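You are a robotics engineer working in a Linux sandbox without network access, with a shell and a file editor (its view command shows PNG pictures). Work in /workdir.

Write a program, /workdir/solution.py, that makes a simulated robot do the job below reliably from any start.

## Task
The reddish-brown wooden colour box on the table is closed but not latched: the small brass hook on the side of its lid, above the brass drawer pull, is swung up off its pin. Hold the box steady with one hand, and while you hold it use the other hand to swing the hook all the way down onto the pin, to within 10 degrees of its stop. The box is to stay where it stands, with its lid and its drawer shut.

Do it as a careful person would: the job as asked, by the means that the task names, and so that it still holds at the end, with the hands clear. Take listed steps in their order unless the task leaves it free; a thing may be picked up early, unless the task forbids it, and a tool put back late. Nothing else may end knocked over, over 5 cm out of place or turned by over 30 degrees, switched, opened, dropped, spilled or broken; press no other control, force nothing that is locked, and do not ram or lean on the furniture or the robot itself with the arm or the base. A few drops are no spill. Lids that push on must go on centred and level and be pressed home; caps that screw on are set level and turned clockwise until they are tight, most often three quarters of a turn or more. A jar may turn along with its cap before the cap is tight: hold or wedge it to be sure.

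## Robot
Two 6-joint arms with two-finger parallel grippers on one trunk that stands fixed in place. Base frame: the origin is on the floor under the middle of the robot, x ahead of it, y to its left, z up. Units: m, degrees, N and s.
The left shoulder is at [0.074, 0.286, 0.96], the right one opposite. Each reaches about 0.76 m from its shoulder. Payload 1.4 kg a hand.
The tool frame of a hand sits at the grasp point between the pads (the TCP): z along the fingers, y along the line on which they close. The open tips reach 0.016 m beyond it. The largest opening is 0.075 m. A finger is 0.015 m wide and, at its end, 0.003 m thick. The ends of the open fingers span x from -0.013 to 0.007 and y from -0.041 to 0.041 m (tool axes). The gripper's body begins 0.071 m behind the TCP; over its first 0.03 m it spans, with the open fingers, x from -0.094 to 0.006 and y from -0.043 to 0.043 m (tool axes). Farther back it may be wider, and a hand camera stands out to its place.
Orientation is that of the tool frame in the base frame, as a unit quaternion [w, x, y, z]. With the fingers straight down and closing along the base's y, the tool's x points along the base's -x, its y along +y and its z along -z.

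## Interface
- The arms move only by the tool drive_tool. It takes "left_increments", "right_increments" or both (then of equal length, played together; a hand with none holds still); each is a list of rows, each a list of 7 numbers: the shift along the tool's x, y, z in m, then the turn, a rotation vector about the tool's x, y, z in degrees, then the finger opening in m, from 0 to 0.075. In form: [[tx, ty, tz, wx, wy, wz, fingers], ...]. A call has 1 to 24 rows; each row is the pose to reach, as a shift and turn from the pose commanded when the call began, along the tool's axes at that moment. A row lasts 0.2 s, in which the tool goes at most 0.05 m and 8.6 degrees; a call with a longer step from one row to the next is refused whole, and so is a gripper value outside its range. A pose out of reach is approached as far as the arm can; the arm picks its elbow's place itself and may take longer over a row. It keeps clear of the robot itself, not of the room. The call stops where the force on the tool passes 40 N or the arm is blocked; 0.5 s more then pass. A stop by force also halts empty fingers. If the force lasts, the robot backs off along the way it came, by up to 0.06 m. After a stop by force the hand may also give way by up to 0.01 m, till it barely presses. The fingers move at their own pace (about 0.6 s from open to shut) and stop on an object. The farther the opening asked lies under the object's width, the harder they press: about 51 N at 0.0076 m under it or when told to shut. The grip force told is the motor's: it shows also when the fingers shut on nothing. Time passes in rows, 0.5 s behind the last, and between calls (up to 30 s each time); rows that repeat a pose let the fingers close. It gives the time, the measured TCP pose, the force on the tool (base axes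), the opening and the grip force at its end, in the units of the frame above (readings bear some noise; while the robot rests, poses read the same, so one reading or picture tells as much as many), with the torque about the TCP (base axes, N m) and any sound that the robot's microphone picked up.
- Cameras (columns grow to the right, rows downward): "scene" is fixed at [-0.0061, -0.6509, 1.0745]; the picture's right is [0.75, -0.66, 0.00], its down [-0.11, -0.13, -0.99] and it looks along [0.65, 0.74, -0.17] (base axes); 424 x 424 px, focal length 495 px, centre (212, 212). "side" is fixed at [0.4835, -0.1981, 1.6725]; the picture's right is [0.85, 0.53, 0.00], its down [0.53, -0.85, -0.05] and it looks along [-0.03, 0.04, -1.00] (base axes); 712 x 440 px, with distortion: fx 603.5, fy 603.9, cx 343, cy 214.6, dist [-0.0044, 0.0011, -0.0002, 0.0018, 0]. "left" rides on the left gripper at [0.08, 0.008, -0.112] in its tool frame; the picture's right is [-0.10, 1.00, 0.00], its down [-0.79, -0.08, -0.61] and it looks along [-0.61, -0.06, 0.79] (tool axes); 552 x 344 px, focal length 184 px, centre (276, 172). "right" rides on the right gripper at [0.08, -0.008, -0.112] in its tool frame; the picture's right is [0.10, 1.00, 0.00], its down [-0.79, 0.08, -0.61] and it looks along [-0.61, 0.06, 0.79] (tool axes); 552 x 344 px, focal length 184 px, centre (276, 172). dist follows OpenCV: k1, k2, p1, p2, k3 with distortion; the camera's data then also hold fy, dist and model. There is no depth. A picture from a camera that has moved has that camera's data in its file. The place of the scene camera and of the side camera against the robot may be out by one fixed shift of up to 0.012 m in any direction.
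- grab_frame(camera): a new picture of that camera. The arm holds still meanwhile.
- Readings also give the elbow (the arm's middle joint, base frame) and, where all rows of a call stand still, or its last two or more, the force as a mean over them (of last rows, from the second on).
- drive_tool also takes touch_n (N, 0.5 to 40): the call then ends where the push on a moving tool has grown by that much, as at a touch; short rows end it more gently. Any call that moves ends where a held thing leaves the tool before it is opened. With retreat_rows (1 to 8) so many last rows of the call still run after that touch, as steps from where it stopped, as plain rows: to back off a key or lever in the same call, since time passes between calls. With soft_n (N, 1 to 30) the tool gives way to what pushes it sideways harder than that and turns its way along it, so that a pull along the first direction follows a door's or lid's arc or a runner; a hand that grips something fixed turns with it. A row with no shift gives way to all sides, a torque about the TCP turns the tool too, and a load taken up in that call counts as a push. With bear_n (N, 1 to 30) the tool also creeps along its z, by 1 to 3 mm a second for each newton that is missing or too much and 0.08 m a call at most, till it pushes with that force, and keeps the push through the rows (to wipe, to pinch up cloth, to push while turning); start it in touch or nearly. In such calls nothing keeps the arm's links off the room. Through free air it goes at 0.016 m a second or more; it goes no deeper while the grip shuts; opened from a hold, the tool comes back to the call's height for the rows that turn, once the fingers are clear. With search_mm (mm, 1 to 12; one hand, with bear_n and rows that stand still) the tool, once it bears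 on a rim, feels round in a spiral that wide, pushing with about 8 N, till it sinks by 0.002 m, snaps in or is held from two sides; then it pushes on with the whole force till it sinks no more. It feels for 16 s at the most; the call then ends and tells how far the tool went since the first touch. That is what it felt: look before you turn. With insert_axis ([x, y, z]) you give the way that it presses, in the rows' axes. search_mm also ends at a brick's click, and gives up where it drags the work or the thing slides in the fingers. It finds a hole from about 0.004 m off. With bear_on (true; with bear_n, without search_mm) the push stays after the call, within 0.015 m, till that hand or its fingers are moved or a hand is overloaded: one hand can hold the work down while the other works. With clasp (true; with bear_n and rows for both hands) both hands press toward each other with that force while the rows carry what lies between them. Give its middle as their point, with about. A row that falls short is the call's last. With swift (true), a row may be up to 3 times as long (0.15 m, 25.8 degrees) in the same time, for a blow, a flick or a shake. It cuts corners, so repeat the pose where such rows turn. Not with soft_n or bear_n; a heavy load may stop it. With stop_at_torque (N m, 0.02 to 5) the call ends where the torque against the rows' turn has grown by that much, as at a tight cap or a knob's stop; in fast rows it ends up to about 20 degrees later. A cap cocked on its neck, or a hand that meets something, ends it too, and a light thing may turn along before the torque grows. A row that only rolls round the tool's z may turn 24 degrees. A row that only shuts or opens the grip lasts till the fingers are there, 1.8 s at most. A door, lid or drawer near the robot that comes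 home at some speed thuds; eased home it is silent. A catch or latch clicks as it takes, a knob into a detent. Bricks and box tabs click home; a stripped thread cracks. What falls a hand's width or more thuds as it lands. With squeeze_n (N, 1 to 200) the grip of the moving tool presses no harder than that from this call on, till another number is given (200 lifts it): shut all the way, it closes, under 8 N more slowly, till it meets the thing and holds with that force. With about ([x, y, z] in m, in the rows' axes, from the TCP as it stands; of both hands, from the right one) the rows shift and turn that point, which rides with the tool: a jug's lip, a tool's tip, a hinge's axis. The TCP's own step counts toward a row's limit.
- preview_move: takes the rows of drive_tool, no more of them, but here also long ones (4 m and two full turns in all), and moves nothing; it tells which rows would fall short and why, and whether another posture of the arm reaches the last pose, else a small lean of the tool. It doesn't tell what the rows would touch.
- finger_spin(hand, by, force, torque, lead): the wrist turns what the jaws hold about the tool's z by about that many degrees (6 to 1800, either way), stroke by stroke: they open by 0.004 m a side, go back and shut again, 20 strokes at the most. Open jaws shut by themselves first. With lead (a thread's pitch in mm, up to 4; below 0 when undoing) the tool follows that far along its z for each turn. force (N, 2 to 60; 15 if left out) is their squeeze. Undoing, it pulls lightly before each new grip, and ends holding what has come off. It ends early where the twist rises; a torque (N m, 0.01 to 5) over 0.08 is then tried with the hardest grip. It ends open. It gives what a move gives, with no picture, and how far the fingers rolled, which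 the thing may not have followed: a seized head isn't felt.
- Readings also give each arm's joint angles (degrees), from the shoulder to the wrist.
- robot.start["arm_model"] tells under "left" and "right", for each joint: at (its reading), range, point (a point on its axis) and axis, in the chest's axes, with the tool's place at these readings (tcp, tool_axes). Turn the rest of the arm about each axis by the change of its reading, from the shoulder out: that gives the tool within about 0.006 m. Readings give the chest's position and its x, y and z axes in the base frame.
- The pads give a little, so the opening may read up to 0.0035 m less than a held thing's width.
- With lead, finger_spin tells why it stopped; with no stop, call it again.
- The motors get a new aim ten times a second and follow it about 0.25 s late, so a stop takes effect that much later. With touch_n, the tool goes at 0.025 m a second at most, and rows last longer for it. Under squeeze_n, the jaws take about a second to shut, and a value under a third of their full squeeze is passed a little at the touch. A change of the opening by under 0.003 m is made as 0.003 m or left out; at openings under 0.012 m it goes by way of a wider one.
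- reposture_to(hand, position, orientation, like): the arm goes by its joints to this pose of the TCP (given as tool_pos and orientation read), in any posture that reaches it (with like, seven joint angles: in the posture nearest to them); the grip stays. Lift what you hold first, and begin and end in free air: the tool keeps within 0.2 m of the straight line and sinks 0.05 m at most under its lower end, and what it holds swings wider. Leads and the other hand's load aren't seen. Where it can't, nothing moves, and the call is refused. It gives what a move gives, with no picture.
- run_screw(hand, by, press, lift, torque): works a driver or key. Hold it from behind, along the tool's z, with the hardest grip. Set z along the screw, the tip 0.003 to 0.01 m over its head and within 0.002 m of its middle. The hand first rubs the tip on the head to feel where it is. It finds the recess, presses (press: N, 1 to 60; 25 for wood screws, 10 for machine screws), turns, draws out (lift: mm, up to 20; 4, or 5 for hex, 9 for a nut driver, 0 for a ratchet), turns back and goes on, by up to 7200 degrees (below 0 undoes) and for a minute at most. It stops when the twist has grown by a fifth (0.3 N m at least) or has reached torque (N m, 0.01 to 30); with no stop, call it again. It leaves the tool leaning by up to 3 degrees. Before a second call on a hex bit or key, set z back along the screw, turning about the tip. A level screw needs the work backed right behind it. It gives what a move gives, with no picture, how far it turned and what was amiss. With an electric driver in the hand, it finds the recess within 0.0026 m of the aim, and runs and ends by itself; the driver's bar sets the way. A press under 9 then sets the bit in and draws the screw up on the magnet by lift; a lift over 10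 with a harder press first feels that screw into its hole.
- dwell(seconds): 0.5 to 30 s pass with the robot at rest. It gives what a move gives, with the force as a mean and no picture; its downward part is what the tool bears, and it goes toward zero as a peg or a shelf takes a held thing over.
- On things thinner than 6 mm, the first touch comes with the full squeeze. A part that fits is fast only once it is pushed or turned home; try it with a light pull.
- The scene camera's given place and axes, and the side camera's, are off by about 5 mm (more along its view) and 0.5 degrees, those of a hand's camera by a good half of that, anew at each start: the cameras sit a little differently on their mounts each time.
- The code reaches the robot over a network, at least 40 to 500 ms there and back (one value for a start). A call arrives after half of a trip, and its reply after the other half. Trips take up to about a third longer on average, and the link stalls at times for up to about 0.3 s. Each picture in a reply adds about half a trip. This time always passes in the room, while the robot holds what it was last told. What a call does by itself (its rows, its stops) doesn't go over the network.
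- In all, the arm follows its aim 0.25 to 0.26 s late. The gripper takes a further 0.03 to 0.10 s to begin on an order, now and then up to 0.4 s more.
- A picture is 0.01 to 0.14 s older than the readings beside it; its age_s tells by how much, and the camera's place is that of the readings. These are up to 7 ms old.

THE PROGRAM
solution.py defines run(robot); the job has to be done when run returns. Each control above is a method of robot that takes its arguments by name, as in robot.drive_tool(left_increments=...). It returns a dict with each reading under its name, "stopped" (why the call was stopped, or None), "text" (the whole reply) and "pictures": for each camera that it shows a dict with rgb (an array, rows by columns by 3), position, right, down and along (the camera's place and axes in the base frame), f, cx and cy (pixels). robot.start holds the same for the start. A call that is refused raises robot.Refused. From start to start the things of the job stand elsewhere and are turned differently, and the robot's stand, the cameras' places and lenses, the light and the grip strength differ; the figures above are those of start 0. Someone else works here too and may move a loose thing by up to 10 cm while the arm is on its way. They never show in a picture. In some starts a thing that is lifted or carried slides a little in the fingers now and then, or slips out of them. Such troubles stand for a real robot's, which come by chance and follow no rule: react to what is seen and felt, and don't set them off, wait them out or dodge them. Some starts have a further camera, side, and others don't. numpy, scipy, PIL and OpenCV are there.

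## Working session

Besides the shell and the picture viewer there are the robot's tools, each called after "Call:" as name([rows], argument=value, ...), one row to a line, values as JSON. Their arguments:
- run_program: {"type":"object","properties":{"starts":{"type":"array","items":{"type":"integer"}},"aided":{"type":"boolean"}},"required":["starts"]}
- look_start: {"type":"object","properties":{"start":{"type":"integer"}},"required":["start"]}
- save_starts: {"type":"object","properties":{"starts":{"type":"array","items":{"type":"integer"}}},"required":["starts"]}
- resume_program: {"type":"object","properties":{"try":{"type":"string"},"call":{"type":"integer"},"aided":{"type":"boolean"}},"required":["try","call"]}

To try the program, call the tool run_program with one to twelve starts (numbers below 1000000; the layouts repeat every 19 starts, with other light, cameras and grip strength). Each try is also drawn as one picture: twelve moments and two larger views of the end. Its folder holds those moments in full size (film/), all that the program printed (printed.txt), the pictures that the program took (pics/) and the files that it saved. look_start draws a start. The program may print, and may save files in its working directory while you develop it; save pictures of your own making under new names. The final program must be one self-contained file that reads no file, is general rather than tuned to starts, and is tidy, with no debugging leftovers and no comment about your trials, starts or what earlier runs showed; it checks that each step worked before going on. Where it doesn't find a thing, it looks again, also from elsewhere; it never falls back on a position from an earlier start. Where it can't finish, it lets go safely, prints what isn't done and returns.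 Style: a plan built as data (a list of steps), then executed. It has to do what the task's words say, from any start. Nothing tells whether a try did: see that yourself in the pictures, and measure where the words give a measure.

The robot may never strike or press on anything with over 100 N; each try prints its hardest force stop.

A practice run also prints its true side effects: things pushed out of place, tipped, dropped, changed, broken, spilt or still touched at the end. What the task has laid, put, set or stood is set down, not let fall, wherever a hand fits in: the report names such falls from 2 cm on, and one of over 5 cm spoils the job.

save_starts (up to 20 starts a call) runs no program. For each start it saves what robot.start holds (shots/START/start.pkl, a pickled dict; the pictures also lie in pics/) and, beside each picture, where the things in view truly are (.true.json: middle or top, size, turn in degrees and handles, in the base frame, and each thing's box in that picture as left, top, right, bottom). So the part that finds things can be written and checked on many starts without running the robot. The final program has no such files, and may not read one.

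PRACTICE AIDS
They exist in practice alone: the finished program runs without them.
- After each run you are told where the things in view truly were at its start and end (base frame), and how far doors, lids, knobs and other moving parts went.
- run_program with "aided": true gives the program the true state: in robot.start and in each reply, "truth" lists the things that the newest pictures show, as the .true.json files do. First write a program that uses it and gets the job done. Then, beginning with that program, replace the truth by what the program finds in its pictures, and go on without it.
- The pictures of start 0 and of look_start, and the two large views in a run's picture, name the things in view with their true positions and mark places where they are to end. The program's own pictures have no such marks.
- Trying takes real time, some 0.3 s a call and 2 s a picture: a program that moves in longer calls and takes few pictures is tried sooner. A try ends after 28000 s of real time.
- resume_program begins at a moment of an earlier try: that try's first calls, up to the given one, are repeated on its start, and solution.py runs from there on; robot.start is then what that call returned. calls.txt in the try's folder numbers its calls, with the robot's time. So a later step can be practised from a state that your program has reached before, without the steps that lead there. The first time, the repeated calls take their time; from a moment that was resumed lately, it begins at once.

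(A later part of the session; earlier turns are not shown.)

```bash
cd /workdir; cat src/a_geom.py src/b_view.py
```

```text
import copy
import itertools
from collections import namedtuple
from functools import partial

import cv2
import numpy as np
from scipy.ndimage import minimum_filter1d
from scipy.spatial.transform import Rotation

MM = 1e-3
X, Y, Z = np.eye(3)
HANDS = ("left", "right")

# ---------------------------------------------------------------- the box
# Box frame: origin under its middle, x to the right of someone who faces the hook, y to the back, z up.
HALF = np.array([103.5, 75.0]) * MM
TOP = 77.5 * MM
FACE = -HALF[1]
SEAMS = [58 * MM, 73 * MM]
DRAWER_SEAM = 30 * MM
PLATE = np.array([22, 11, 0]) * MM
PULL_HEIGHT = 13 * MM
TABLE = 0.76  # usual height of a table; the pictures correct it
PIVOT = np.array([10 * MM, FACE, 66 * MM])
# Balls (x, y, z, radius) from the pivot: the hook at its stop, as shank and thumb tab; its boss and the pin.
HOOK = np.vstack([np.linspace((-0.3, -2, -4.5, 1.1), (-1.0, -2, -17.6, 1.1), 8),
                  np.linspace((-2.2, -3, -18.6, 1.5), (-5.5, -6, -21.5, 1.5), 4)]) * MM
HOOK_FLANK = np.array([[3.2, 0, 0]] * 8 + [[2.4, 0, -2.7]] * 4) * MM
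STUDS = np.array([[0, -4.4, 0, 2.6], [1.5, -3.8, -16.5, 2.2]]) * MM

# ---------------------------------------------------------------- the hand
OPEN = 0.075
SHUT = -0.0026  # shut pads squash each other
# Sections through a finger in the tool frame: z, x of its sloping side, x of its flat side, y of its inner and of its
# outer side, counted from the pad.
FINGER = np.array([[16, -3, 5, 0.2, 2.8], [6, -13, 7, 0.2, 3.8], [-7, -26, 7, 0.9, 5.6], [-20, -38, 7, 1.7, 9.7],
                   [-33, -51, 7, 2.8, 15.2], [-45, -70, 7, 3, 22], [-52, -94, 7, 3, 22], [-67, -94, 7, 3, 22]]) * MM
TIP = FINGER[0, 0] * Z
PROUD = 2.2 * MM  # a fingertip touches about that much sooner than its outline does
CAMERA_PLACE, CAMERA_PITCH = np.array([0.08, 0, -0.112]), 37.5
# Points on the gripper's body.
BODY = np.array(list(itertools.product((-94, -69, -44, -19, 7), (-43, -21, 0, 21, 43), (-67, -84, -101)))) * MM
# Balls that cover a finger (y counts from its pad) and the rest of the hand: x, y, z, radius.
FINGER_BALLS = np.array([[1, 1, 10, 8], [-7, 3, -5, 15], [-14, 8, -27, 23], [-12, 11, -52, 23], [-45, 11, -47, 24],
                         [-76, 11, -58, 21]]) * MM
PALM_BALLS = np.array([[-17, -21, -78, 28], [-17, 21, -78, 28], [-69, -21, -82, 30], [-69, 21, -82, 30]]) * MM
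WRIST_BALLS = np.array([[-44, 0, -115, 35], [-44, 0, -160, 40], [5, 0, -117, 10], [25, 0, -117, 10],
                        [45, 0, -117, 10], [80, 0, -113, 23]]) * MM


# ---------------------------------------------------------------- geometry
def unit(v):
    v = np.asarray(v, float)
    return v / np.linalg.norm(v, axis=-1, keepdims=True)


def turn(axis, degrees):
    """Rotation matrix (or a stack of them) about one axis."""
    K, angle = np.cross(np.eye(3), unit(axis)), np.radians(degrees)[..., None, None]
    return np.eye(3) + np.sin(angle) * K + (1 - np.cos(angle)) * (K @ K)


def rotate(R, v):
    return np.einsum("...ij,...j->...i", R, v)


def angle_about(axis, a, b):
    a, b = (v - np.multiply.outer(v @ axis, axis) for v in (a, b))
    return np.degrees(np.arctan2(np.cross(a, b) @ axis, np.sum(a * b, -1)))


def frame(R=np.eye(3), t=np.zeros(3)):
    """Homogeneous pose (or a stack of them)."""
    R, t = np.asarray(R, float), np.asarray(t, float)
    T = np.zeros(np.broadcast_shapes(R.shape[:-2], t.shape[:-1]) + (4, 4))
    T[..., :3, :3], T[..., :3, 3], T[..., 3, 3] = R, t, 1
    return T


def shifted(T, by):
    return frame(T[..., :3, :3], T[..., :3, 3] + by)


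def place(T, points):
    """Points (n, 3) carried by a pose or by each pose of a stack."""
    return points @ np.swapaxes(T[..., :3, :3], -1, -2) + T[..., None, :3, 3]


def nudge(step):
    """The pose for a shift (m) and a rotation vector (rad)."""
    return frame(Rotation.from_rotvec(step[..., 3:]).as_matrix(), step[..., :3])


def difference(A, B):
    """The shift and rotation vector that lead from pose A to pose B, in A's axes."""
    D = np.linalg.inv(A) @ B
    return np.concatenate([D[..., :3, 3], Rotation.from_matrix(D[..., :3, :3]).as_rotvec()], -1)


def grid(*axes):
    return np.array(list(itertools.product(*axes)), float)


def ramp(value, low, high):
    return np.clip((value - low) / (high - low), 0, 1)


def box_distance(points):
    """Signed distance from the box of points in its frame."""
    d = np.concatenate([np.abs(points[..., :2]) - HALF, points[..., 2:3] - TOP], -1)
    return np.linalg.norm(np.maximum(d, 0), axis=-1) + np.minimum(d.max(-1), 0)


def finger_points(side, opening, depths):
    """The four corners of a finger's sections at these tool z."""
    far, near, inner, outer = (np.interp(-depths, -FINGER[:, 0], FINGER[:, k]) for k in (1, 2, 3, 4))
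    corners = [np.stack([x, side * (opening / 2 + y), depths], -1) for x in (far, near) for y in (inner, outer)]
    return np.stack(corners, 1).reshape(-1, 3)


def finger_distance(points, opening):
    """Distance from the fingers of points in the tool frame."""
    x, y, z = np.moveaxis(points, -1, 0)
    far, near, inner, outer = (np.interp(-z, -FINGER[:, 0], FINGER[:, k]) for k in (1, 2, 3, 4))
    across = abs(y) - opening / 2
    beyond = np.stack([z - FINGER[0, 0], 0.7 * (far - x), x - near, across - outer, inner - across])
    return np.linalg.norm(np.maximum(beyond, 0), axis=0)


def hand_balls(opening):
    one = FINGER_BALLS + [0, opening / 2, 0, 0]
    return np.vstack([one, one * [1, -1, 1, 1], PALM_BALLS, WRIST_BALLS])


def ball_gap(a, b):
    """Least gap between two sets of balls (or stacks of such sets)."""
    apart = np.linalg.norm(a[..., :, None, :3] - b[..., None, :, :3], axis=-1)
    return (apart - a[..., :, None, 3] - b[..., None, :, 3]).min((-1, -2))


def room_gap(balls, box):
    """Least gap between balls and the box, the table, or low things that may lie farther off on it."""
    p = (balls[..., :3] - box[:3, 3]) @ box[:3, :3]
    distance = box_distance(p)
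    return (np.minimum(distance, p[..., 2] - 0.04 * ramp(distance, 0.08, 0.2)) - balls[..., 3]).min(-1)


class Kinematics:
    """One arm: a base joint, three parallel joints and two wrist joints whose axes meet."""
    JOINTS = [0, 1, 3, 4, 5, 6]

    def __init__(self, start, hand):
        model, chest = start["arm_model"][hand], frame(np.transpose(start["chest axes"]), start["chest position"])
        self.at, self.range, points, axes = (np.array(model[k])[self.JOINTS] for k in ("at", "range", "point", "axis"))
        self.points, self.axes = place(chest, points), unit(axes @ chest[:3, :3].T)
        self.tool = chest @ frame(Rotation.from_matrix(np.transpose(model["tool_axes"])).as_matrix(), model["tcp"])
        self.wrist = self.points[5] + self.axes[5] * ((self.points[4] - self.points[5]) @ self.axes[5])

    def forward(self, q):
        """The tool's pose and a point on each joint."""
        T, joints = frame(t=np.zeros(q.shape[:-1] + (3,))), []
        for i, (point, axis) in enumerate(zip(self.points, self.axes)):
            joints.append(place(T, point[None])[..., 0, :])
            R = turn(axis, q[..., i] - self.at[i])
            T = T @ frame(R, point - R @ point)
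        return T @ self.tool, joints

    def inverse(self, T):
        """Joint angles, the degrees left to the nearest joint limit and the reach left (m)."""
        p, ax, pitch_axis = self.points, self.axes, self.axes[1]
        G = T @ np.linalg.inv(self.tool)
        wrist = place(G, self.wrist[None])[..., 0, :]
        base = angle_about(ax[0], self.wrist - p[0], wrist - p[0])
        back = turn(ax[0], -base)
        R, wrist = back @ G[..., :3, :3], p[0] + rotate(back, wrist - p[0])
        pitch = angle_about(pitch_axis, ax[5], R @ ax[5])
        upper, fore = p[2] - p[1], p[3] - p[2]
        span = wrist - turn(pitch_axis, pitch) @ (self.wrist - p[3]) - p[1]
        a, b, c = (np.linalg.norm(v, axis=-1) for v in (upper, fore, span))
        bend = np.degrees(np.arccos(np.clip((c * c - a * a - b * b) / (2 * a * b), -1, 1)))
        elbow = bend - angle_about(pitch_axis, upper, fore)
        shoulder = angle_about(pitch_axis, upper + turn(pitch_axis, elbow) @ fore, span)
        R = turn(pitch_axis, -pitch) @ R
        yaw = angle_about(ax[4], ax[5], R @ ax[5])
        roll = angle_about(ax[5], ax[4], turn(ax[4], -yaw) @ R @ ax[4])
        middle = self.range.mean(1)
        q = self.at + np.stack([base, shoulder, elbow, pitch - shoulder - elbow, yaw, roll], -1)
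        q = (q - middle + 180) % 360 - 180 + middle
        return q, np.minimum(q - self.range[:, 0], self.range[:, 1] - q).min(-1), a + b - c

    def balls(self, q, opening):
        """Balls that cover the hand and the arm."""
        T, j = self.forward(q)
        hand = hand_balls(opening)
        links = [j[4], j[3]] + [a + (b - a) * s for a, b in ((j[2], j[3]), (j[1], j[2])) for s in (0.2, 0.4, 0.6, 0.8)]
        centres = np.concatenate([place(T, hand[:, :3]), np.stack(links + [j[2]], -2)], -2)
        radii = np.r_[hand[:, 3], 0.042, 0.05, np.full(9, 0.045)]
        return np.concatenate([centres, np.broadcast_to(radii[:, None], centres.shape[:-1] + (1,))], -1)


# ---------------------------------------------------------------- pictures
class View:
    """One picture with its camera. Pixels that the robot covers are not used."""

    def __init__(self, name, picture):
        self.name, self.rgb = name, np.asarray(picture["rgb"], np.float32)
        axes = np.stack([picture[k] for k in ("right", "down", "along")], 1)
        self.pose = frame(Rotation.from_matrix(axes).as_matrix(), picture["position"])
        self.focal = np.array([picture["f"], picture.get("fy", picture["f"])], float)
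        self.centre = np.array([picture["cx"], picture["cy"]], float) - 0.5
        self.dist = np.array(picture.get("dist", np.zeros(5)), float)
        self.free = np.ones(self.rgb.shape[:2], np.float32)
        self.joints = self.mount = self.opening = None  # of the hand that carries the camera, as read

    def project(self, points):
        """Pixels of points in the camera's frame; those behind it land far outside."""
        depth = points[..., 2:3]
        p = np.clip(points[..., :2] / np.maximum(depth, 1e-3), -4, 4)
        if self.dist.any():
            k1, k2, p1, p2, k3 = self.dist
            r2 = np.minimum((p * p).sum(-1, keepdims=True), 1)
            p = p * (1 + r2 * (k1 + r2 * (k2 + r2 * k3)) + 2 * p @ [[p2], [p1]]) + r2 * [p2, p1]
        return np.where(depth > 1e-3, p * self.focal + self.centre, -1e4)

    @staticmethod
    def sample(image, pixels):
        """The image's values at these pixels, zero outside."""
        flat = np.asarray(pixels, np.float32).reshape(-1, 2)
        rows = np.pad(flat, ((0, -len(flat) % 1024), (0, 0))).reshape(-1, 1024, 2)
        values = cv2.remap(image, rows, None, cv2.INTER_LINEAR).reshape(-1, *image.shape[2:])
        return values[:len(flat)].reshape(pixels.shape[:-1] + image.shape[2:])

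    def cover(self, points, margin):
        """Rules out the hull of points in the camera's frame."""
        points = points[points[:, 2] > 0.01]
        if len(points) > 2:
            hull = cv2.convexHull(np.round(self.project(points)).astype(np.int32))
            cv2.fillConvexPoly(self.free, hull, 0)
            cv2.polylines(self.free, [hull], True, 0, 2 * margin)

    def cover_balls(self, pose, balls):
        """Rules out balls, for a camera with this pose in their frame."""
        shell = unit(grid(*[(-1, -0.4, 0.4, 1)] * 3))
        for centre, radius in zip(place(np.linalg.inv(pose), balls[:, :3]), balls[:, 3]):
            self.cover(centre + radius * shell, 2)

    def cover_own_hand(self, tool):
        """Rules out the hand that carries the camera; tool is its pose in the camera's frame."""
        for side in (-1, 1):
            for depths in zip(FINGER[:-1, 0], FINGER[1:, 0]):
                self.cover(place(tool, finger_points(side, self.opening, np.array(depths))), 3)
        self.cover(place(tool, grid((-0.1, 0.01), (-0.06, 0.06), (-0.06, -0.13))), 3)


def redness(rgb):
    """High on the box's wood, lower on brass, on the table and on all else."""
    return np.log((rgb[..., 0] + 6) / (rgb[..., 1] + 6))


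# ---------------------------------------------------------------- fitting lines to a picture
OUTLINE, CREASE, SEAM, BRASS, DARK = range(5)


def box_lines(eye, front_known=True):
    """The lines of the box that show from this point of its frame: ends, a direction away from the wood, kind."""
    size, middle = np.r_[HALF, TOP / 2], TOP / 2 * Z
    faces = np.array([X, Y, -X, -Y, Z, -Z])
    facing = np.sum(unit(eye - middle - faces * size) * faces, 1)

    def line(centre, half, out, kind):
        return centre - half, centre + half, out, kind

    lines = []
    for i, j in itertools.permutations(range(6), 2):
        if facing[i] > 0 and faces[i] @ faces[j] == 0 and not (facing[j] > 0 and j < i):
            corner, kind = faces[i] + faces[j], CREASE if facing[j] > 0 else OUTLINE
            lines.append(line(middle + corner * size, (1 - abs(corner)) * size, faces[j], kind))
    for i, face in enumerate(faces[:4]):
        along = faces[(i + 1) % 4]
        if facing[i] > 0.15:
            heights = SEAMS + ([DRAWER_SEAM] if front_known and face[1] < 0 else [])
            lines += [line(face * size + z * Z, 0.95 * along * size, Z, SEAM) for z in heights]
        if facing[4] > 0.2:
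            lines.append(line(TOP * Z + face * PLATE, along * PLATE, -face, BRASS))
    return lines


def finger_lines(opening):
    """The outlines of the open fingers as the hand's camera sees them, in the tool frame."""
    lines = []
    for side in (-1, 1):
        corners = finger_points(side, opening, FINGER[:5, 0]).reshape(-1, 4, 3)
        for edge, out in ((corners[:, 3], side * Y), (corners[:, 0], -side * Y), (corners[0, 2:], Z)):
            lines += [(p, q, out, DARK) for p, q in zip(edge, edge[1:])]
    return lines


def edge_pieces(view, pose, lines):
    """The lines of a thing with this pose in the camera's frame, cut into short pieces."""
    share = np.linspace(0, 1, 100)
    ends = np.array([line[:2] for line in lines]).reshape(-1, 2, 3)
    pixels = view.project(place(pose, np.c_[1 - share, share] @ ends))
    inside = ((pixels > 1) & (pixels < np.array(view.free.shape[::-1]) - 2)).all(-1)
    pieces = []
    for (p, q, out, kind), path, seen in zip(lines, pixels, inside):
        run = np.hypot(*(path[seen] - path[seen][:1]).T)
        length, trim = (5, 0.3) if kind == DARK else (16, 2)
        if len(run) and run[-1] > 0.4 * length:
            count = max(1, round(run[-1] / length))
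            cuts = trim + np.arange(count + 1) * (run[-1] - 2 * trim) / count
            points = p + np.interp(cuts, run, share[seen])[:, None] * (q - p)
            pieces += [(a, b, out, kind) for a, b in zip(points, points[1:])]
    return [np.array(column) for column in zip(*pieces)]


def edge_evidence(profiles, kinds):
    """How much each place along colour profiles (half-pixel steps, inside first) looks like its kind of line."""
    def at(values, shift):
        return values[:, np.clip(np.arange(values.shape[1]) + shift, 0, values.shape[1] - 1)]

    light, red = profiles.sum(-1) / 3 + 10, redness(profiles)
    step = np.linalg.norm(at(profiles, 1) - at(profiles, -1), axis=-1) / np.mean([at(light, k) for k in (-4, 4)], 0)
    drop = np.mean([at(red, -k) - at(red, k) for k in (3, 5, 7)], 0)
    valley = np.minimum(at(light, -3), at(light, 3)) / light - 1
    rise = at(light, 4) / at(light, -3)
    return np.choose(kinds[:, None], [step * (0.15 + ramp(drop, 0.05, 0.3)) / 0.15,
                                      step / 0.3,
                                      np.maximum(valley, 0) / 0.12,
                                      step * ramp(drop, 0.05, 0.2) / 0.15,
                                      step * ramp(rise, 1.1, 1.6) * ramp(at(light, -3), 110, 70) / 0.4])


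def measure_edges(view, pose, lines, reach):
    """For each piece of line: how it moves in the picture with the pose, how far off it is seen, and how surely."""
    found = edge_pieces(view, pose, [line for line in lines if reach < 4 or line[3] not in (CREASE, SEAM)])
    if not found:
        return np.zeros((0, 6)), np.zeros(0), np.zeros(0)
    a, b, out, kinds = found
    middle = (a + b) / 2
    first, last, centre, outside = (view.project(place(pose, p)) for p in (a, b, middle, middle + 1e-4 * out))
    normal = unit((last - first) @ [[0, 1], [-1, 0]])
    normal *= np.where((normal * (outside - centre)).sum(1, keepdims=True) < 0, -1, 1)
    moved = view.project(place(pose @ nudge(1e-5 * np.eye(6)), middle))
    slope = np.einsum("kni,ni->nk", moved - centre, normal) / 1e-5
    offsets = np.arange(-round(5 * reach + 8), round(5 * reach + 8) + 1) / 2
    pixels = (np.linspace(first, last, 8)[:, :, None] + offsets[:, None] * normal[:, None]).astype(np.float32)
    usable = minimum_filter1d(view.sample(view.free, pixels).min(0), 5) > 0.99
    evidence = edge_evidence(view.sample(view.rgb, pixels).mean(0), kinds) * usable
    peak = (evidence >= np.roll(evidence, 1, 1)) & (evidence > np.roll(evidence, -1, 1))
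    odds = peak * np.minimum(evidence, 2) ** 2 * np.exp(-0.5 * (offsets / reach) ** 2)
    rows, best = np.arange(len(a)), np.clip(odds.argmax(1), 1, len(offsets) - 2)
    before, top, after = (evidence[rows, best + k] for k in (-1, 0, 1))
    seen = offsets[best] + np.clip((after - before) / (4 * (2 * top - before - after) + 1e-9), -0.25, 0.25)
    trust = odds[rows, best] / (odds.sum(1) + 0.25)
    keep = usable[:, len(offsets) // 2]
    return slope[keep], seen[keep], trust[keep]


Fit = namedtuple("Fit", "pose information hits pieces cost")


def fit_lines(view, lines_from, guess, spread, reach, start=np.zeros(6)):
    """The pose of a thing in the camera's frame that lays its lines on the picture's.

    spread is the covariance of the guess, for a shift and turn in the thing's own axes."""
    pose, firmness = guess @ nudge(start), np.linalg.inv(spread)
    for reach in np.r_[np.geomspace(reach, 1.0, 3 + round(2.5 * np.log(reach))), 1.0]:
        slope, seen, trust = measure_edges(view, pose, lines_from(np.linalg.inv(pose)[:3, 3]), reach)
        pull, step, noise = difference(pose, guess), np.zeros(6), max(0.5, reach / 3)
        for _ in range(4):
            weight = trust / (noise ** 2 + (seen - slope @ step) ** 2)
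            information = (slope.T * weight) @ slope
            step = np.linalg.solve(firmness + information, firmness @ pull + slope.T @ (weight * seen))
        pose = pose @ nudge(step)
    hits = np.sum((trust > 0.4) & (abs(seen - slope @ step) < 1))
    return Fit(pose, information, hits, len(seen), (pull - step) @ firmness @ (pull - step))


def spread_about(point, shift, degrees):
    """Covariance of a pose that may be shifted by that much and turned by that much about a point of its frame."""
    lever = np.eye(6)
    lever[:3, 3:] = np.cross(point, np.eye(3)).T
    return lever @ np.diag(np.r_[shift * np.ones(3), np.radians(degrees) * np.ones(3)] ** 2) @ lever.T
```

```bash
cd /workdir; cat src/c_belief.py
```

```text
# ---------------------------------------------------------------- what is known
class Belief:
    """A Kalman filter over the box's place, the errors of the joint readings and those of the cameras' places."""
    BOX = slice(0, 4)
    JOINTS = {"left": slice(4, 10), "right": slice(10, 16)}
    CAMERA = {"left": slice(16, 22), "right": slice(22, 28), "scene": slice(28, 34), "side": slice(34, 40)}

    def __init__(self, kinematics):
        self.kinematics, self.x = kinematics, np.zeros(40)
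        joints = [0.6, 0.8, 1.0, 2.2, 2.2, 2.8]
        carried = np.r_[0.002, 0.002, 0.003, np.radians([0.35] * 3)]
        fixed = np.r_[0.008, 0.008, 0.012, np.radians([0.6] * 3)]
        self.P = np.diag(np.r_[0, 0, 0.01, 0, joints, joints, carried, carried, fixed, fixed] ** 2)
        self.x[2] = TABLE

    def box(self, x=None):
        x = self.x if x is None else x
        return frame(turn(Z, x[..., 3]), x[..., :3])

    def offset(self, hand):
        """True joint angles less those that are read."""
        return self.x[self.JOINTS[hand]]

    def put_box(self, x, y, yaw):
        """Forgets where the box stood, and takes this rough place instead."""
        k = [0, 1, 3]
        self.x[k], self.P[k, :], self.P[:, k] = (x, y, yaw), 0, 0
        self.P[k, k] = np.square([0.015, 0.015, 6])

    def turn_box_round(self):
        self.x[3] += 180

    def loosen(self, slot, by):
        self.P[slot, slot] += np.diag(np.square(by))

    def camera(self, view, x):
        """The true pose of a picture's camera."""
        pose = view.pose @ nudge(x[..., self.CAMERA[view.name]])
        if view.name in HANDS:
            forward = self.kinematics[view.name].forward
            true = forward(view.joints + x[..., self.JOINTS[view.name]])[0]
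            pose = true @ np.linalg.inv(forward(view.joints)[0]) @ pose
        return pose

    def box_in(self, view, x=None):
        x = self.x if x is None else x
        return np.linalg.inv(self.camera(view, x)) @ self.box(x)

    def tool_in(self, view, x=None):
        x = self.x if x is None else x
        return np.linalg.inv(view.mount @ nudge(x[..., self.CAMERA[view.name]]))

    def expect(self, model, view):
        """The pose that a model gives, and its slope with the state."""
        pose = model(view)
        return pose, difference(pose, model(view, self.x + 1e-5 * np.eye(40))).T / 1e-5

    def absorb(self, model, view, fit, slack):
        """Takes in a fitted pose; slack is the covariance of what the model leaves out."""
        information = np.linalg.solve(np.eye(6) + fit.information @ slack, fit.information)
        prior = self.x
        for _ in range(3):
            pose, H = self.expect(model, view)
            gain = self.P @ H.T @ np.linalg.solve(np.eye(6) + information @ H @ self.P @ H.T, information)
            self.x = prior + gain @ (difference(pose, fit.pose) + H @ (self.x - prior))
        self.P = self.P - gain @ H @ self.P
        self.P = (self.P + self.P.T) / 2

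    def see_fingers(self, view):
        """Finds where a hand's camera sits from the outlines of its open fingers."""
        pose, H = self.expect(self.tool_in, view)
        slack = spread_about(np.zeros(3), 0.0003, 0.1)
        fit = fit_lines(view, lambda eye: finger_lines(view.opening), pose, H @ self.P @ H.T + slack, 5)
        if fit.hits > 0.55 * fit.pieces:
            self.absorb(self.tool_in, view, fit, slack)

    def see_box(self, view, front_known):
        """Fits the box to a picture and takes the fit in if it is good. Gives the numbers of lines met and sought."""
        pose, H = self.expect(self.box_in, view)
        slack = spread_about(np.zeros(3), 0.0002, 0.1)
        spread = H @ self.P @ H.T + slack
        lines_from = partial(box_lines, front_known=front_known)
        slope = measure_edges(view, pose, lines_from(np.linalg.inv(pose)[:3, 3]), 1)[0]
        if len(slope) < 16:
            return 0, 0
        doubt = np.sqrt(np.mean(np.sum(slope @ spread * slope, 1)))
        best = fit_lines(view, lines_from, pose, spread, np.clip(1.5 * doubt, 2, 20))
        for start in np.random.default_rng(0).normal(size=(8 if doubt > 2 else 0, 6)) @ np.linalg.cholesky(spread).T:
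            if best.hits > 0.75 * best.pieces and best.cost < 15:
                break
            other = fit_lines(view, lines_from, pose, spread, np.clip(doubt, 2, 10), start)
            best = max(best, other, key=lambda fit: fit.hits - 0.25 * fit.pieces - 0.3 * fit.cost)
        if best.hits < max(10, 0.48 * best.pieces) or best.cost > 40:
            return 0, best.pieces
        self.absorb(self.box_in, view, best, slack)
        return best.hits, best.pieces

    def wood_score(self, view, boxes):
        """For each of these places of the box: how much redder the picture is inside its outline than just outside."""
        size = np.r_[HALF, TOP / 2]
        shell = grid((-1, -0.5, 0, 0.5, 1), (-1, 0, 1), (-1, 1))
        inner = shell * (size - 0.012) + TOP / 2 * Z
        outer = shell[abs(shell[:, :2]).max(1) == 1] * (size + [0.015, 0.015, 0]) + TOP / 2 * Z
        poses = np.linalg.inv(self.camera(view, self.x)) @ boxes
        eye = np.linalg.inv(poses)[:, None, :3, 3] - TOP / 2 * Z
        ends = [(sign * (size + 0.004) - eye) / (outer - TOP / 2 * Z - eye + 1e-9) for sign in (-1, 1)]
        beside = np.minimum(*ends).max(-1) > np.maximum(*ends).min(-1)
        smooth = cv2.GaussianBlur(view.rgb, (0, 0), 2)
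        known = view.free * (smooth.min(-1) < 235) * (smooth.max(-1) > 25)
        wood = (ramp(redness(smooth), 0.35, 0.65) - 0.5) * known
        inside, outside = (view.sample(wood, view.project(place(poses, p))) for p in (inner, outer))
        return inside.mean(1) - (np.maximum(outside, -0.3) * beside).sum(1) / (beside.sum(1) + 1)

    def likely_places(self, views, count=3):
        """The places (x, y, yaw) on the table that look most like the box."""
        def scores(places):
            boxes = frame(turn(Z, places[:, 2]), np.c_[places[:, :2], np.full(len(places), self.x[2])])
            return sum(self.wood_score(view, boxes) * (0.4 if view.name in HANDS else 1) for view in views)

        places = grid(np.arange(0.3, 1.0, 0.03), np.arange(-0.6, 0.61, 0.03), range(0, 180, 20))
        score, found = scores(places), []
        for _ in range(count):
            best = places[score.argmax()]
            near = np.linalg.norm(places[:, :2] - best[:2], axis=1) < 0.05
            score[near & (abs((places[:, 2] - best[2] + 90) % 180 - 90) < 30)] = -np.inf
            for yaw in (0, 90):
                around = best + [0, 0, yaw] + grid(range(-4, 5), range(-4, 5), range(-4, 5)) * [0.01, 0.01, 5]
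                found.append(around[scores(around).argmax()])
        return found

    def pull_evidence(self, view):
        """Positive where a picture shows the drawer's pull on the side taken for the front, negative for the back."""
        evidence = 0
        for sign in (1, -1):
            pose = self.box_in(view) @ frame(turn(Z, 90 - 90 * sign))
            eye = np.linalg.inv(pose)[:3, 3] - [0, FACE, PULL_HEIGHT]
            area = -unit(eye)[1] * (view.focal[0] * MM / np.linalg.norm(eye)) ** 2
            plate, wood = (view.project(place(pose, grid(xs, [0], (-5, -2, 1, 4)) * MM + [0, FACE, PULL_HEIGHT]))
                           for xs in ((-12, -10, -8, 8, 10, 12), (-50, -44, -38, 38, 44, 50)))
            if unit(eye)[1] < -0.3 and min(view.sample(view.free, p).min() for p in (plate, wood)) > 0.99:
                drop = np.subtract(*(np.median(redness(view.sample(view.rgb, p))) for p in (wood, plate)))
                evidence += sign * np.clip((drop - 0.11) / 0.08, -1, 1) * min(1, area / 0.1)
        return evidence

    def hook_angle(self, view):
        """The hook's angle from its stop and how clearly the picture shows it there (0 if not at all)."""
        pose, angles = self.box_in(view), np.arange(-6, 96)
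        red = redness(view.rgb)
        around = view.project(place(pose, PIVOT + grid(range(-28, 12, 2), [0], range(-26, 9, 2)) * MM))
        if view.sample(view.free, around).min() < 0.99:
            return None, 0.0
        brass = np.clip(np.median(view.sample(red, around)) - red, -0.1, 0.3).astype(np.float32)
        pivots = PIVOT + grid(np.arange(-5, 5.1, 0.5), [0], np.arange(-1.5, 1.6, 0.5)) * MM
        shifts = view.project(place(pose, pivots)) - view.project(place(pose, PIVOT[None]))

        def contrast(on, beside):
            inner, outer = (view.sample(brass, view.project(place(pose, p))[..., None, :] + shifts)
                            for p in (on, beside))
            return inner.mean(-2) - outer.mean(-2)

        ring = turn(Y, np.arange(0, 360, 45)) @ X
        studs = contrast(*(np.vstack([PIVOT + stud[:3] + (k * stud[3] + more) * ring for stud in STUDS])
                           for k, more in ((0.5, 0), (1, 0.002))))
        flanks = np.vstack([HOOK[:, :3] + side * HOOK_FLANK for side in (-1, 1)])
        swung = frame(turn(Y, angles), PIVOT)
        hook = contrast(place(swung, HOOK[:, :3]), place(swung, flanks))
        k, shift = np.unravel_index((hook + studs).argmax(), hook.shape)
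        rival = hook[abs(angles - angles[k]) > 20, shift].max()
        return angles[k], max(0.0, min(hook[k, shift] - rival, 2 * studs[shift]))
```

```bash
cd /workdir; cat src/d_rig.py
```

```text
# ---------------------------------------------------------------- the robot
class Setback(Exception):
    """A step didn't work; the message says why."""


class BoxMoved(Setback):
    pass


def other(hand):
    return HANDS[1 - HANDS.index(hand)]


class Rig:
    """The robot with its readings: moves the arms by their true joint angles and keeps the belief up to date."""
    # Degrees by which friction holds each joint back from its command, and by which the joint sags.
    FRICTION, SAG = np.array([0.25, 0.85, 0.5, 0.45, 0.4, 0.3]), np.array([0.04, 0.3, -0.05, -0.1, 0.08, 0.03])
    # A dying tremble of the command, about as wide as the friction, leaves each joint in the middle of that band.
    TREMBLE = np.outer([1.3, -1.2, 1.1, -1, 0.85, -0.7, 0.5, -0.3, 0], FRICTION)
    MOST_TRIM = np.array([2, 2, 4]) * MM
    STIFFNESS = np.radians([90, 90, 90, 10, 10, 10])  # N m for each degree of lead
    MOST_LEAD = 11.5  # degrees, of all joints together; with much more the arm counts as blocked
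    ROOM, APART = 0.03, 0.03

    def __init__(self, robot):
        self.robot, self.reading = robot, robot.start
        self.kinematics = {hand: Kinematics(robot.start, hand) for hand in HANDS}
        self.belief = Belief(self.kinematics)
        self.fixed_cameras = [name for name in ("side", "scene") if name in robot.start["pictures"]]
        self.front_known = False
        self.home = {hand: self.read_joints(hand) for hand in HANDS}
        self.aim = {hand: self.read_pose(hand) for hand in HANDS}
        self.aim_known = {hand: False for hand in HANDS}
        self.trim = {hand: np.zeros(3) for hand in HANDS}
        self.opening = {hand: OPEN for hand in HANDS}
        self.rng = np.random.default_rng(0)

    # ---- where the arms are
    def read_pose(self, hand):
        w, x, y, z = self.reading[hand + "_orientation"]
        return frame(Rotation.from_quat([x, y, z, w]).as_matrix(), self.reading[hand + "_tool_pos"])

    def read_joints(self, hand):
        return self.kinematics[hand].inverse(self.read_pose(hand))[0]

    def joints(self, hand):
        return self.read_joints(hand) + self.belief.offset(hand)

    def tool(self, hand):
        """The tool's true pose in the box's frame."""
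        return np.linalg.inv(self.belief.box()) @ self.kinematics[hand].forward(self.joints(hand))[0]

    def balls(self, hand):
        return self.kinematics[hand].balls(self.joints(hand), self.opening[hand])

    def solve(self, hand, poses):
        """True joint angles for tool poses in the box's frame, with the degrees and the reach to spare."""
        arm = self.kinematics[hand]
        q, _, reach = arm.inverse(self.belief.box() @ poses)
        read = q - self.belief.offset(hand)
        return q, np.minimum(read - arm.range[:, 0], arm.range[:, 1] - read).min(-1), reach

    # ---- moving
    def drive(self, hand, poses):
        """Commands these poses, as the robot reads them, row by row. Tells whether the call ran its course."""
        steps, before = difference(self.aim[hand], poses), self.read_joints(hand)
        rows = np.c_[steps[:, :3], np.degrees(steps[:, 3:]), np.full(len(steps), max(self.opening[hand], 0))]
        self.reading = self.robot.drive_tool(**{hand + "_increments": rows.tolist()})
        done = not self.reading["stopped"] and not any("out of reach" in key for key in self.reading)
        self.aim[hand] = poses[-1]
        for halted in () if done else HANDS if self.reading["stopped"] else [hand]:
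            self.aim[halted], self.aim_known[halted] = self.read_pose(halted), False
        went = np.linalg.norm(self.read_joints(hand) - before)
        self.belief.loosen(Belief.JOINTS[hand], [0.2, 0.1, 0.1, 0.2, 0.2, 0.2] + went * np.repeat([0.004, 0.01], 3))
        return done

    def drive_joints(self, hand, corners, pace=1.0, ending=TREMBLE):
        """Commands straight lines in the joints' readings from the present aim through these corners."""
        arm = self.kinematics[hand]
        corners = np.vstack([arm.inverse(self.aim[hand])[0], corners])
        fine = np.vstack([np.linspace(a, b, 40, endpoint=False) for a, b in zip(corners, corners[1:])] + [corners[-1]])
        poses = arm.forward(fine)[0]
        steps = difference(poses[:-1], poses[1:])
        rows = np.maximum(np.linalg.norm(steps[:, :3], axis=1) / 0.03, np.linalg.norm(steps[:, 3:], axis=1) / 0.1)
        run = np.r_[0, np.cumsum(rows / pace + 1e-9)]
        ease = (1 - np.cos(np.linspace(0, np.pi, int(1.3 * run[-1]) + 3)[1:])) / 2
        share = (ease + np.linspace(0, 1, len(ease) + 1)[1:]) / 2
        q = np.stack([np.interp(share * run[-1], run, column) for column in fine.T], 1)
        poses = arm.forward(np.vstack([q, q[-1] + ending]))[0]
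        return all(self.drive(hand, poses[k:k + 24]) for k in range(0, len(poses), 24))

    def regain_aim(self, hand):
        """Rows count from the pose last commanded; in free air this makes that pose a known one."""
        if not self.aim_known[hand]:
            pose, keys = self.read_pose(hand), (hand + "_tool_pos", hand + "_orientation", hand + "_joint angles")
            position, orientation, like = (np.asarray(self.reading[key], float).tolist() for key in keys)
            try:
                self.reading = self.robot.reposture_to(hand=hand, position=position, orientation=orientation, like=like)
            except self.robot.Refused:
                return
            self.aim[hand], self.aim_known[hand] = pose, True

    def route(self, hand, goal, opening):
        """Corners of a path in the joints that keeps clear of the box, the table and the other arm, or None."""
        arm, here, box, standing = self.kinematics[hand], self.joints(hand), self.belief.box(), self.balls(other(hand))

        def clearance(q):
            balls = arm.balls(q, opening)
            return np.minimum(room_gap(balls, box) - self.ROOM, ball_gap(balls, standing) - self.APART)

        detours = self.rng.normal(size=(800, 2, 6)) * self.rng.uniform(0.05, 1, (800, 1, 1)) * [20, 25, 30, 30, 25, 35]
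        detours[0] = 0
        vias = here + self.rng.uniform((0, 0.6), (0.4, 1), (800, 2))[..., None] * (goal - here) + detours
        vias[1:] = np.clip(vias[1:], arm.range[:, 0] + 8, arm.range[:, 1] - 8)
        vias[1:, :, 2] = np.maximum(vias[1:, :, 2], 25)
        paths = np.concatenate([np.tile(here, (800, 1, 1)), vias, np.tile(goal, (800, 1, 1))], 1)
        paths = paths[np.argsort((np.linalg.norm(np.diff(paths, axis=1) * [2, 2, 2, 1, 1, 0.5], axis=-1)).sum(1))]
        ends = [(end, clearance(end)) for end in (here, goal)]
        for batch in np.split(paths, np.r_[1, 10:800:20]):
            q = np.linspace(batch[:, :-1], batch[:, 1:], 16, axis=2).reshape(len(batch), -1, 6)
            least = np.min([np.minimum(0, gap + 0.0007 * abs(q - end).max(-1)) for end, gap in ends], 0)
            clear = (clearance(q) > least - 0.003).all(1)
            if clear.any():
                return batch[clear.argmax(), 1:]
        return None

    def travel(self, hand, goal, opening=None):
        """Takes an arm through free air to these true joint angles."""
        opening = self.opening[hand] if opening is None else opening
        corners = self.route(hand, goal, max(opening, self.opening[hand]))
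        if corners is None:
            raise Setback(f"no free way for the {hand} arm")
        self.regain_aim(hand)
        self.opening[hand], self.trim[hand] = opening, np.zeros(3)
        arrived = self.drive_joints(hand, corners - self.belief.offset(hand) - self.SAG)
        if not arrived or abs(self.joints(hand) - goal).max() > 4:
            self.aim_known[hand] = False
            raise Setback(f"the {hand} arm was stopped on its way")

    def step(self, hand, pose):
        """A short move to a pose in the box's frame. What it misses by trims the next one, within limits."""
        goal = self.solve(hand, shifted(pose, self.trim[hand]))[0] - self.belief.offset(hand) - self.SAG
        if not self.drive_joints(hand, goal, pace=0.4):
            raise Setback(f"the {hand} arm was stopped near the box")
        miss = pose[:3, 3] - self.tool(hand)[:3, 3]
        self.trim[hand] = np.clip(self.trim[hand] + 0.4 * miss, -self.MOST_TRIM, self.MOST_TRIM)

    def support(self, hand):
        """The upward force on a resting hand."""
        self.reading = self.robot.dwell(seconds=0.6)
        return self.reading[hand + "_mean force"][2]

    def press_down(self, hand, force):
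        """Leads each joint by what it takes to push straight down at the fingertips, so that they don't skid."""
        q = self.read_joints(hand)
        tips = place(self.kinematics[hand].forward(q + np.vstack([np.zeros(6), 0.01 * np.eye(6)]))[0], TIP[None])
        yielding = (tips[0, 0, 2] - tips[1:, 0, 2]) / np.radians(0.01) / self.STIFFNESS
        for lead in np.outer(np.linspace(0.25, 1, 5), yielding) * self.MOST_LEAD / np.linalg.norm(yielding, 1):
            goal = q + lead + np.clip(2 * lead, -1, 1) * self.FRICTION - self.SAG
            if not self.drive_joints(hand, goal, pace=0.4, ending=np.zeros(6)) or self.support(hand) > force:
                return

    # ---- looking
    def view(self, name):
        """A new picture, with the robot in it ruled out."""
        view = View(name, self.robot.grab_frame(camera=name)["pictures"][name])
        if name in HANDS:
            view.joints, view.mount = self.read_joints(name), np.linalg.inv(self.read_pose(name)) @ view.pose
            view.opening = self.reading[name + "_gripper_width"]
            if view.opening > 0.07:
                self.belief.see_fingers(view)
            view.cover_own_hand(self.belief.tool_in(view))
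        for hand in set(HANDS) - {name}:
            view.cover_balls(self.belief.camera(view, self.belief.x), self.balls(hand))
        return view

    def try_place(self, views, rough=None):
        """A copy of the belief that has taken in the pictures, with the box where it was or at a rough new place."""
        belief = copy.deepcopy(self.belief)
        if rough is None:
            belief.loosen(Belief.BOX, [0.0007, 0.0007, 0, 0.2])
        else:
            belief.put_box(*rough[:2], belief.x[3] + (rough[2] - belief.x[3] + 90) % 180 - 90)
        counts = np.array([belief.see_box(view, self.front_known and rough is None) for view in views])
        return Sighting(belief, *counts.T)

    def search(self, views):
        """The best sighting of the box anywhere on the table, or None."""
        best = None
        for rough in self.belief.likely_places(views):
            sighting = self.try_place(views, rough)
            if sighting.share > 0.55 and (best is None or sighting.score > best.score):
                best = sighting
                if best.share > 0.7:
                    break
        return best

    def look(self, *cameras):
        """Updates the belief from new pictures; gives those that showed the box. Notices if the box was moved."""
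        views = [self.view(name) for name in cameras]
        sighting = self.try_place(views)
        if np.any((sighting.hits == 0) & (sighting.pieces > 24)):
            views = [self.view(name) for name in self.fixed_cameras if name not in cameras] + views
            sighting, elsewhere = self.try_place(views), self.search(views)
            if elsewhere and elsewhere.score > sighting.score + 10:
                change = elsewhere.belief.x[:4] - self.belief.x[:4]
                self.belief = elsewhere.belief
                if np.linalg.norm(change[:2]) > 0.012 or abs(change[3]) > 4:
                    raise BoxMoved("the box has been moved")
                sighting = elsewhere
        self.belief = sighting.belief
        return {view.name: view for view, hits in zip(views, sighting.hits) if hits}


class Sighting(namedtuple("Sighting", "belief hits pieces")):
    """For each picture: how many pieces of the box's lines were met, and how many were sought."""

    @property
    def share(self):
        return self.hits.sum() / (self.pieces.sum() + 8)

    @property
    def score(self):
        return self.hits.sum() - 0.4 * self.pieces.sum()
```

```bash
cd /workdir; cat src/e_poses.py
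```

```text
# ---------------------------------------------------------------- choosing poses (all in the box's frame)
Stroke = namedtuple("Stroke", "score hand opening rest")
Hold = namedtuple("Hold", "score hand pose")

# Places of the fingertip in mm: to the right of the hook's pivot, off the box's face, above the pivot.
HOVER, EDGE, KNEE, ASIDE = np.array([(-21, 5, 40), (-21, 4, 17), (-21, 2, -10), (-21, 11, -22)])
# Its way with the hook's thumb tab: down past the lid's edge, then down to the right and against the stop.
WAY = np.vstack([(-21, 3, 10), np.linspace((-21, 2, 6), KNEE, 5), np.linspace(KNEE, (-14, 2, -21.5), 4)[1:],
                 (-11, 2, -24)])
# Openings, the fingers that do the work, and how much that is liked.
GRIPS = [(SHUT, (-1, 1), 5), (OPEN, (-1,), 0), (OPEN, (1,), 0)]


def peaks(rng, score, limits, count):
    """Climbs that many separate peaks of a score within limits; gives those above 0, highest first, with heights."""
    low, high = np.transpose(limits)
    points, found = rng.uniform(low, high, (5000, len(low))), []
    scores = score(points)
    for _ in range(count):
        best, spread = points[scores.argmax()], np.eye(len(low)) / 400
        scores[(abs(points - best) < (high - low) / 6).all(1)] = -np.inf
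        for _ in range(7):
            steps = np.vstack([0 * best, rng.multivariate_normal(0 * best, spread, 60)])
            around = np.clip(best + (high - low) * steps, low, high)
            near = score(around)
            good = steps[np.argsort(-near)[:10]]
            best, spread = around[near.argmax()], 0.25 * spread + 0.075 * good.T @ good
        found += [(near.max(), best)] * int(near.max() > 0)
    return sorted(found, key=lambda peak: -peak[0])


def rating(margin, liking):
    """Margins count first, up to twice what is asked for; below 0 a pose won't do."""
    return np.where(margin > 0.4, 10 + 10 * np.minimum(margin, 2) + liking, margin - 1)


def reach_margin(rig, hand, poses):
    """For each row of poses: the joint angles and how well the arm reaches them; and the rows worth a closer check."""
    q, spare, reach = rig.solve(hand, poses)
    margin = np.minimum(spare.min(1) / 6, reach.min(1) / 0.01)
    order = np.argsort(-np.minimum(margin, 2), kind="stable")
    margin[order[800:]] = -100
    return q, margin, order[:800]


def fingertip(opening, sides):
    """The corners of the end of the finger, or of the shut pair, that does the work."""
    return np.vstack([finger_points(side, opening, FINGER[:1, 0]) for side in sides])


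def stroke_rest(angles, opening, sides):
    """Tool poses with the fingertip on the face by the hook's pivot, the farther ahead the more it is tilted.

    angles: the roll about the fingers, their lean into the face and their tilt to the right."""
    roll, lean, tilt = angles.T
    R = turn(-Y, tilt) @ turn(X, lean) @ np.array([[0, 1, 0], [1, 0, 0], [0, 0, -1]]) @ turn(Z, roll)
    corners = place(frame(R), fingertip(opening, sides))
    tip = np.c_[corners[..., 0].mean(1), corners[..., 1].max(1) + PROUD, corners[..., 2].mean(1)]
    return frame(R, PIVOT + np.outer(np.sin(np.radians(tilt)), (5.5, 0, 3)) * MM - tip)


def stroke_pose(rest, spot):
    return shifted(rest, np.multiply(spot, [MM, -MM, MM]))


def stroke_spot(rest, pose):
    return (pose[:3, 3] - rest[:3, 3]) / [MM, -MM, MM]


def stroke_scores(rig, hand, opening, sides, angles):
    """How well each way to hold the hand suits the stroke."""
    rest = stroke_rest(angles, opening, sides)
    poses = np.stack([stroke_pose(rest, spot) for spot in (HOVER, ASIDE, KNEE, WAY[-1])], 1)
    _, margin, able = reach_margin(rig, hand, poses)
    ease, close = np.minimum(margin, 4) / 2, poses[able, 2:]
    depths = np.r_[16:-10:-3, -11:-68:-4] * MM
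    shape = np.vstack([finger_points(side, opening, depths) for side in (-1, 1)] + [BODY])
    lever = np.clip(np.linalg.norm(shape - fingertip(opening, sides).mean(0), axis=1), 0.005, 0.15)
    points, wrist = place(close, shape), place(close, WRIST_BALLS[:, :3])
    pull = np.linalg.norm(np.maximum(abs(points - [0, FACE, PULL_HEIGHT]) - [0.013, 0.012, 0.008], 0), axis=-1)
    boss = finger_distance(place(np.linalg.inv(close), PIVOT + STUDS[:1, :3]), opening) - STUDS[0, 3]
    gaps = [(box_distance(points) - PROUD) / lever / np.radians(2), pull / 0.004, boss / 0.002, points[..., 2] / 0.016,
            (box_distance(wrist) - WRIST_BALLS[:, 3]) / 0.004, (wrist[..., 2] - WRIST_BALLS[:, 3]) / 0.02]
    margin[able] = np.min([margin[able]] + [gap.min((1, 2)) for gap in gaps], 0)
    camera = place(poses[:, 1], CAMERA_PLACE[None])[:, 0] - PIVOT
    roll, lean, tilt = angles.T
    return rating(margin, np.minimum(-camera[:, 1], 0.06) / 0.04 + np.minimum(camera[:, 2], 0.05) / 0.1 + ease
                  + abs(np.sin(np.radians(roll))) - np.maximum(lean - 28, 0) / 15 - abs(tilt - 10) / 50)


def find_strokes(rig):
    """Ways to make the stroke, best first."""
    found = []
    for hand, (opening, sides, liking) in itertools.product(HANDS, GRIPS):
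        scores = partial(stroke_scores, rig, hand, opening, sides)
        for score, angles in peaks(rig.rng, scores, [(-180, 180), (-2, 50), (-85, 85)], 4):
            found.append(Stroke(score + liking, hand, opening, stroke_rest(angles[None], opening, sides)[0]))
    return sorted(found, reverse=True, key=lambda stroke: stroke.score)


def hold_poses(rig, settings):
    """Tool poses with the shut fingertips on the lid. settings: their x and y, their slant, its heading, the roll."""
    x, y, slant, heading, roll = settings.T
    R = turn(Z, heading - rig.belief.x[3]) @ turn(Y, 180 - slant) @ turn(Z, roll)
    lowest = place(frame(R), fingertip(SHUT, (-1, 1)))[..., 2].min(1)
    return frame(R, np.c_[np.c_[x, y] - R[:, :2, 2] * FINGER[0, 0], TOP - lowest])


def find_hold(rig, stroke):
    """The best pose for the other hand to press on the lid, clear of the stroke, or None."""
    hand, box = other(stroke.hand), rig.belief.box()
    q = rig.solve(stroke.hand, np.array([stroke_pose(stroke.rest, spot) for spot in (HOVER, WAY[-1])]))[0]
    work = rig.kinematics[stroke.hand].balls(q, stroke.opening).reshape(-1, 4)
    fingers = np.vstack([finger_points(side, SHUT, FINGER[2:, 0]) for side in (-1, 1)]) - TIP

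    def scores(settings):
        poses = hold_poses(rig, settings)
        q, margin, able = reach_margin(rig, hand, np.stack([poses, shifted(poses, 0.05 * Z)], 1))
        balls = rig.kinematics[hand].balls(q[able, 0], SHUT)
        room = room_gap(balls[:, 2 * len(FINGER_BALLS):], box)
        rise = unit(fingers @ np.swapaxes(poses[able, :3, :3], 1, 2))[..., 2].min(1)
        margin[able] = np.min([margin[able], ball_gap(balls, work) / 0.03, room / 0.012, rise / 0.1], 0)
        x, y, slant = settings.T[:3]
        return rating(margin, -slant / 10 - (np.hypot(x, y) / 0.06) ** 2 - abs(q[:, 0, 5]) / 100)

    found = peaks(rig.rng, scores, [(-0.085, 0.085), (-0.045, 0.055), (0, 52), (-80, 80), (-180, 180)], 3)
    return Hold(found[0][0], hand, hold_poses(rig, found[0][1][None])[0]) if found else None


def view_poses(target, settings):
    """Camera poses. settings: distance, azimuth and elevation from the target, and roll, pitch and turn aside."""
    distance, azimuth, elevation, roll, pitch, aside = settings.T
    ray = turn(Z, azimuth + 180) @ turn(Y, 90 + elevation) @ turn(Z, roll)
    return frame(ray @ turn(Y, -pitch) @ turn(X, aside), target - ray[..., 2] * distance[:, None])


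def find_views(rig, hand, target, distances, azimuths, elevations, liking):
    """True joint angles from which a hand's camera sees the target, best first.

    liking scores the camera's places; seeing the box's corners and a short way count as well."""
    to_tool, standing = np.linalg.inv(frame(turn(Y, -CAMERA_PITCH), CAMERA_PLACE)), rig.balls(other(hand))

    def scores(settings):
        cameras = view_poses(target, settings)
        q, margin, able = reach_margin(rig, hand, cameras[:, None] @ to_tool)
        balls = rig.kinematics[hand].balls(q[able, 0], rig.opening[hand])
        gaps = [room_gap(balls, rig.belief.box()) / 0.01 - 1.6, ball_gap(balls, standing) / 0.015 - 1.8]
        margin[able] = np.min([margin[able], *gaps], 0)
        corners = place(np.linalg.inv(cameras), grid(*np.c_[-HALF, HALF], (0, TOP)))
        up, sideways = (corners[..., k] / np.maximum(corners[..., 2], 1e-3) for k in (0, 1))
        seen = (abs(up) < 0.85) & (abs(sideways) < 1.4) & ((up > 0.15) | (abs(sideways) > 0.6 - up))
        way = np.linalg.norm(q[:, 0] - rig.joints(hand), axis=1)
        return rating(margin, 10 * (liking(cameras[:, :3, 3]) + seen.mean(1) - way / 400))

    found = peaks(rig.rng, scores, [distances, azimuths, elevations, (-180, 180), (14, 30), (-25, 25)], 4)
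    return [rig.solve(hand, view_poses(target, settings[None])[0] @ to_tool)[0] for _, settings in found]
```

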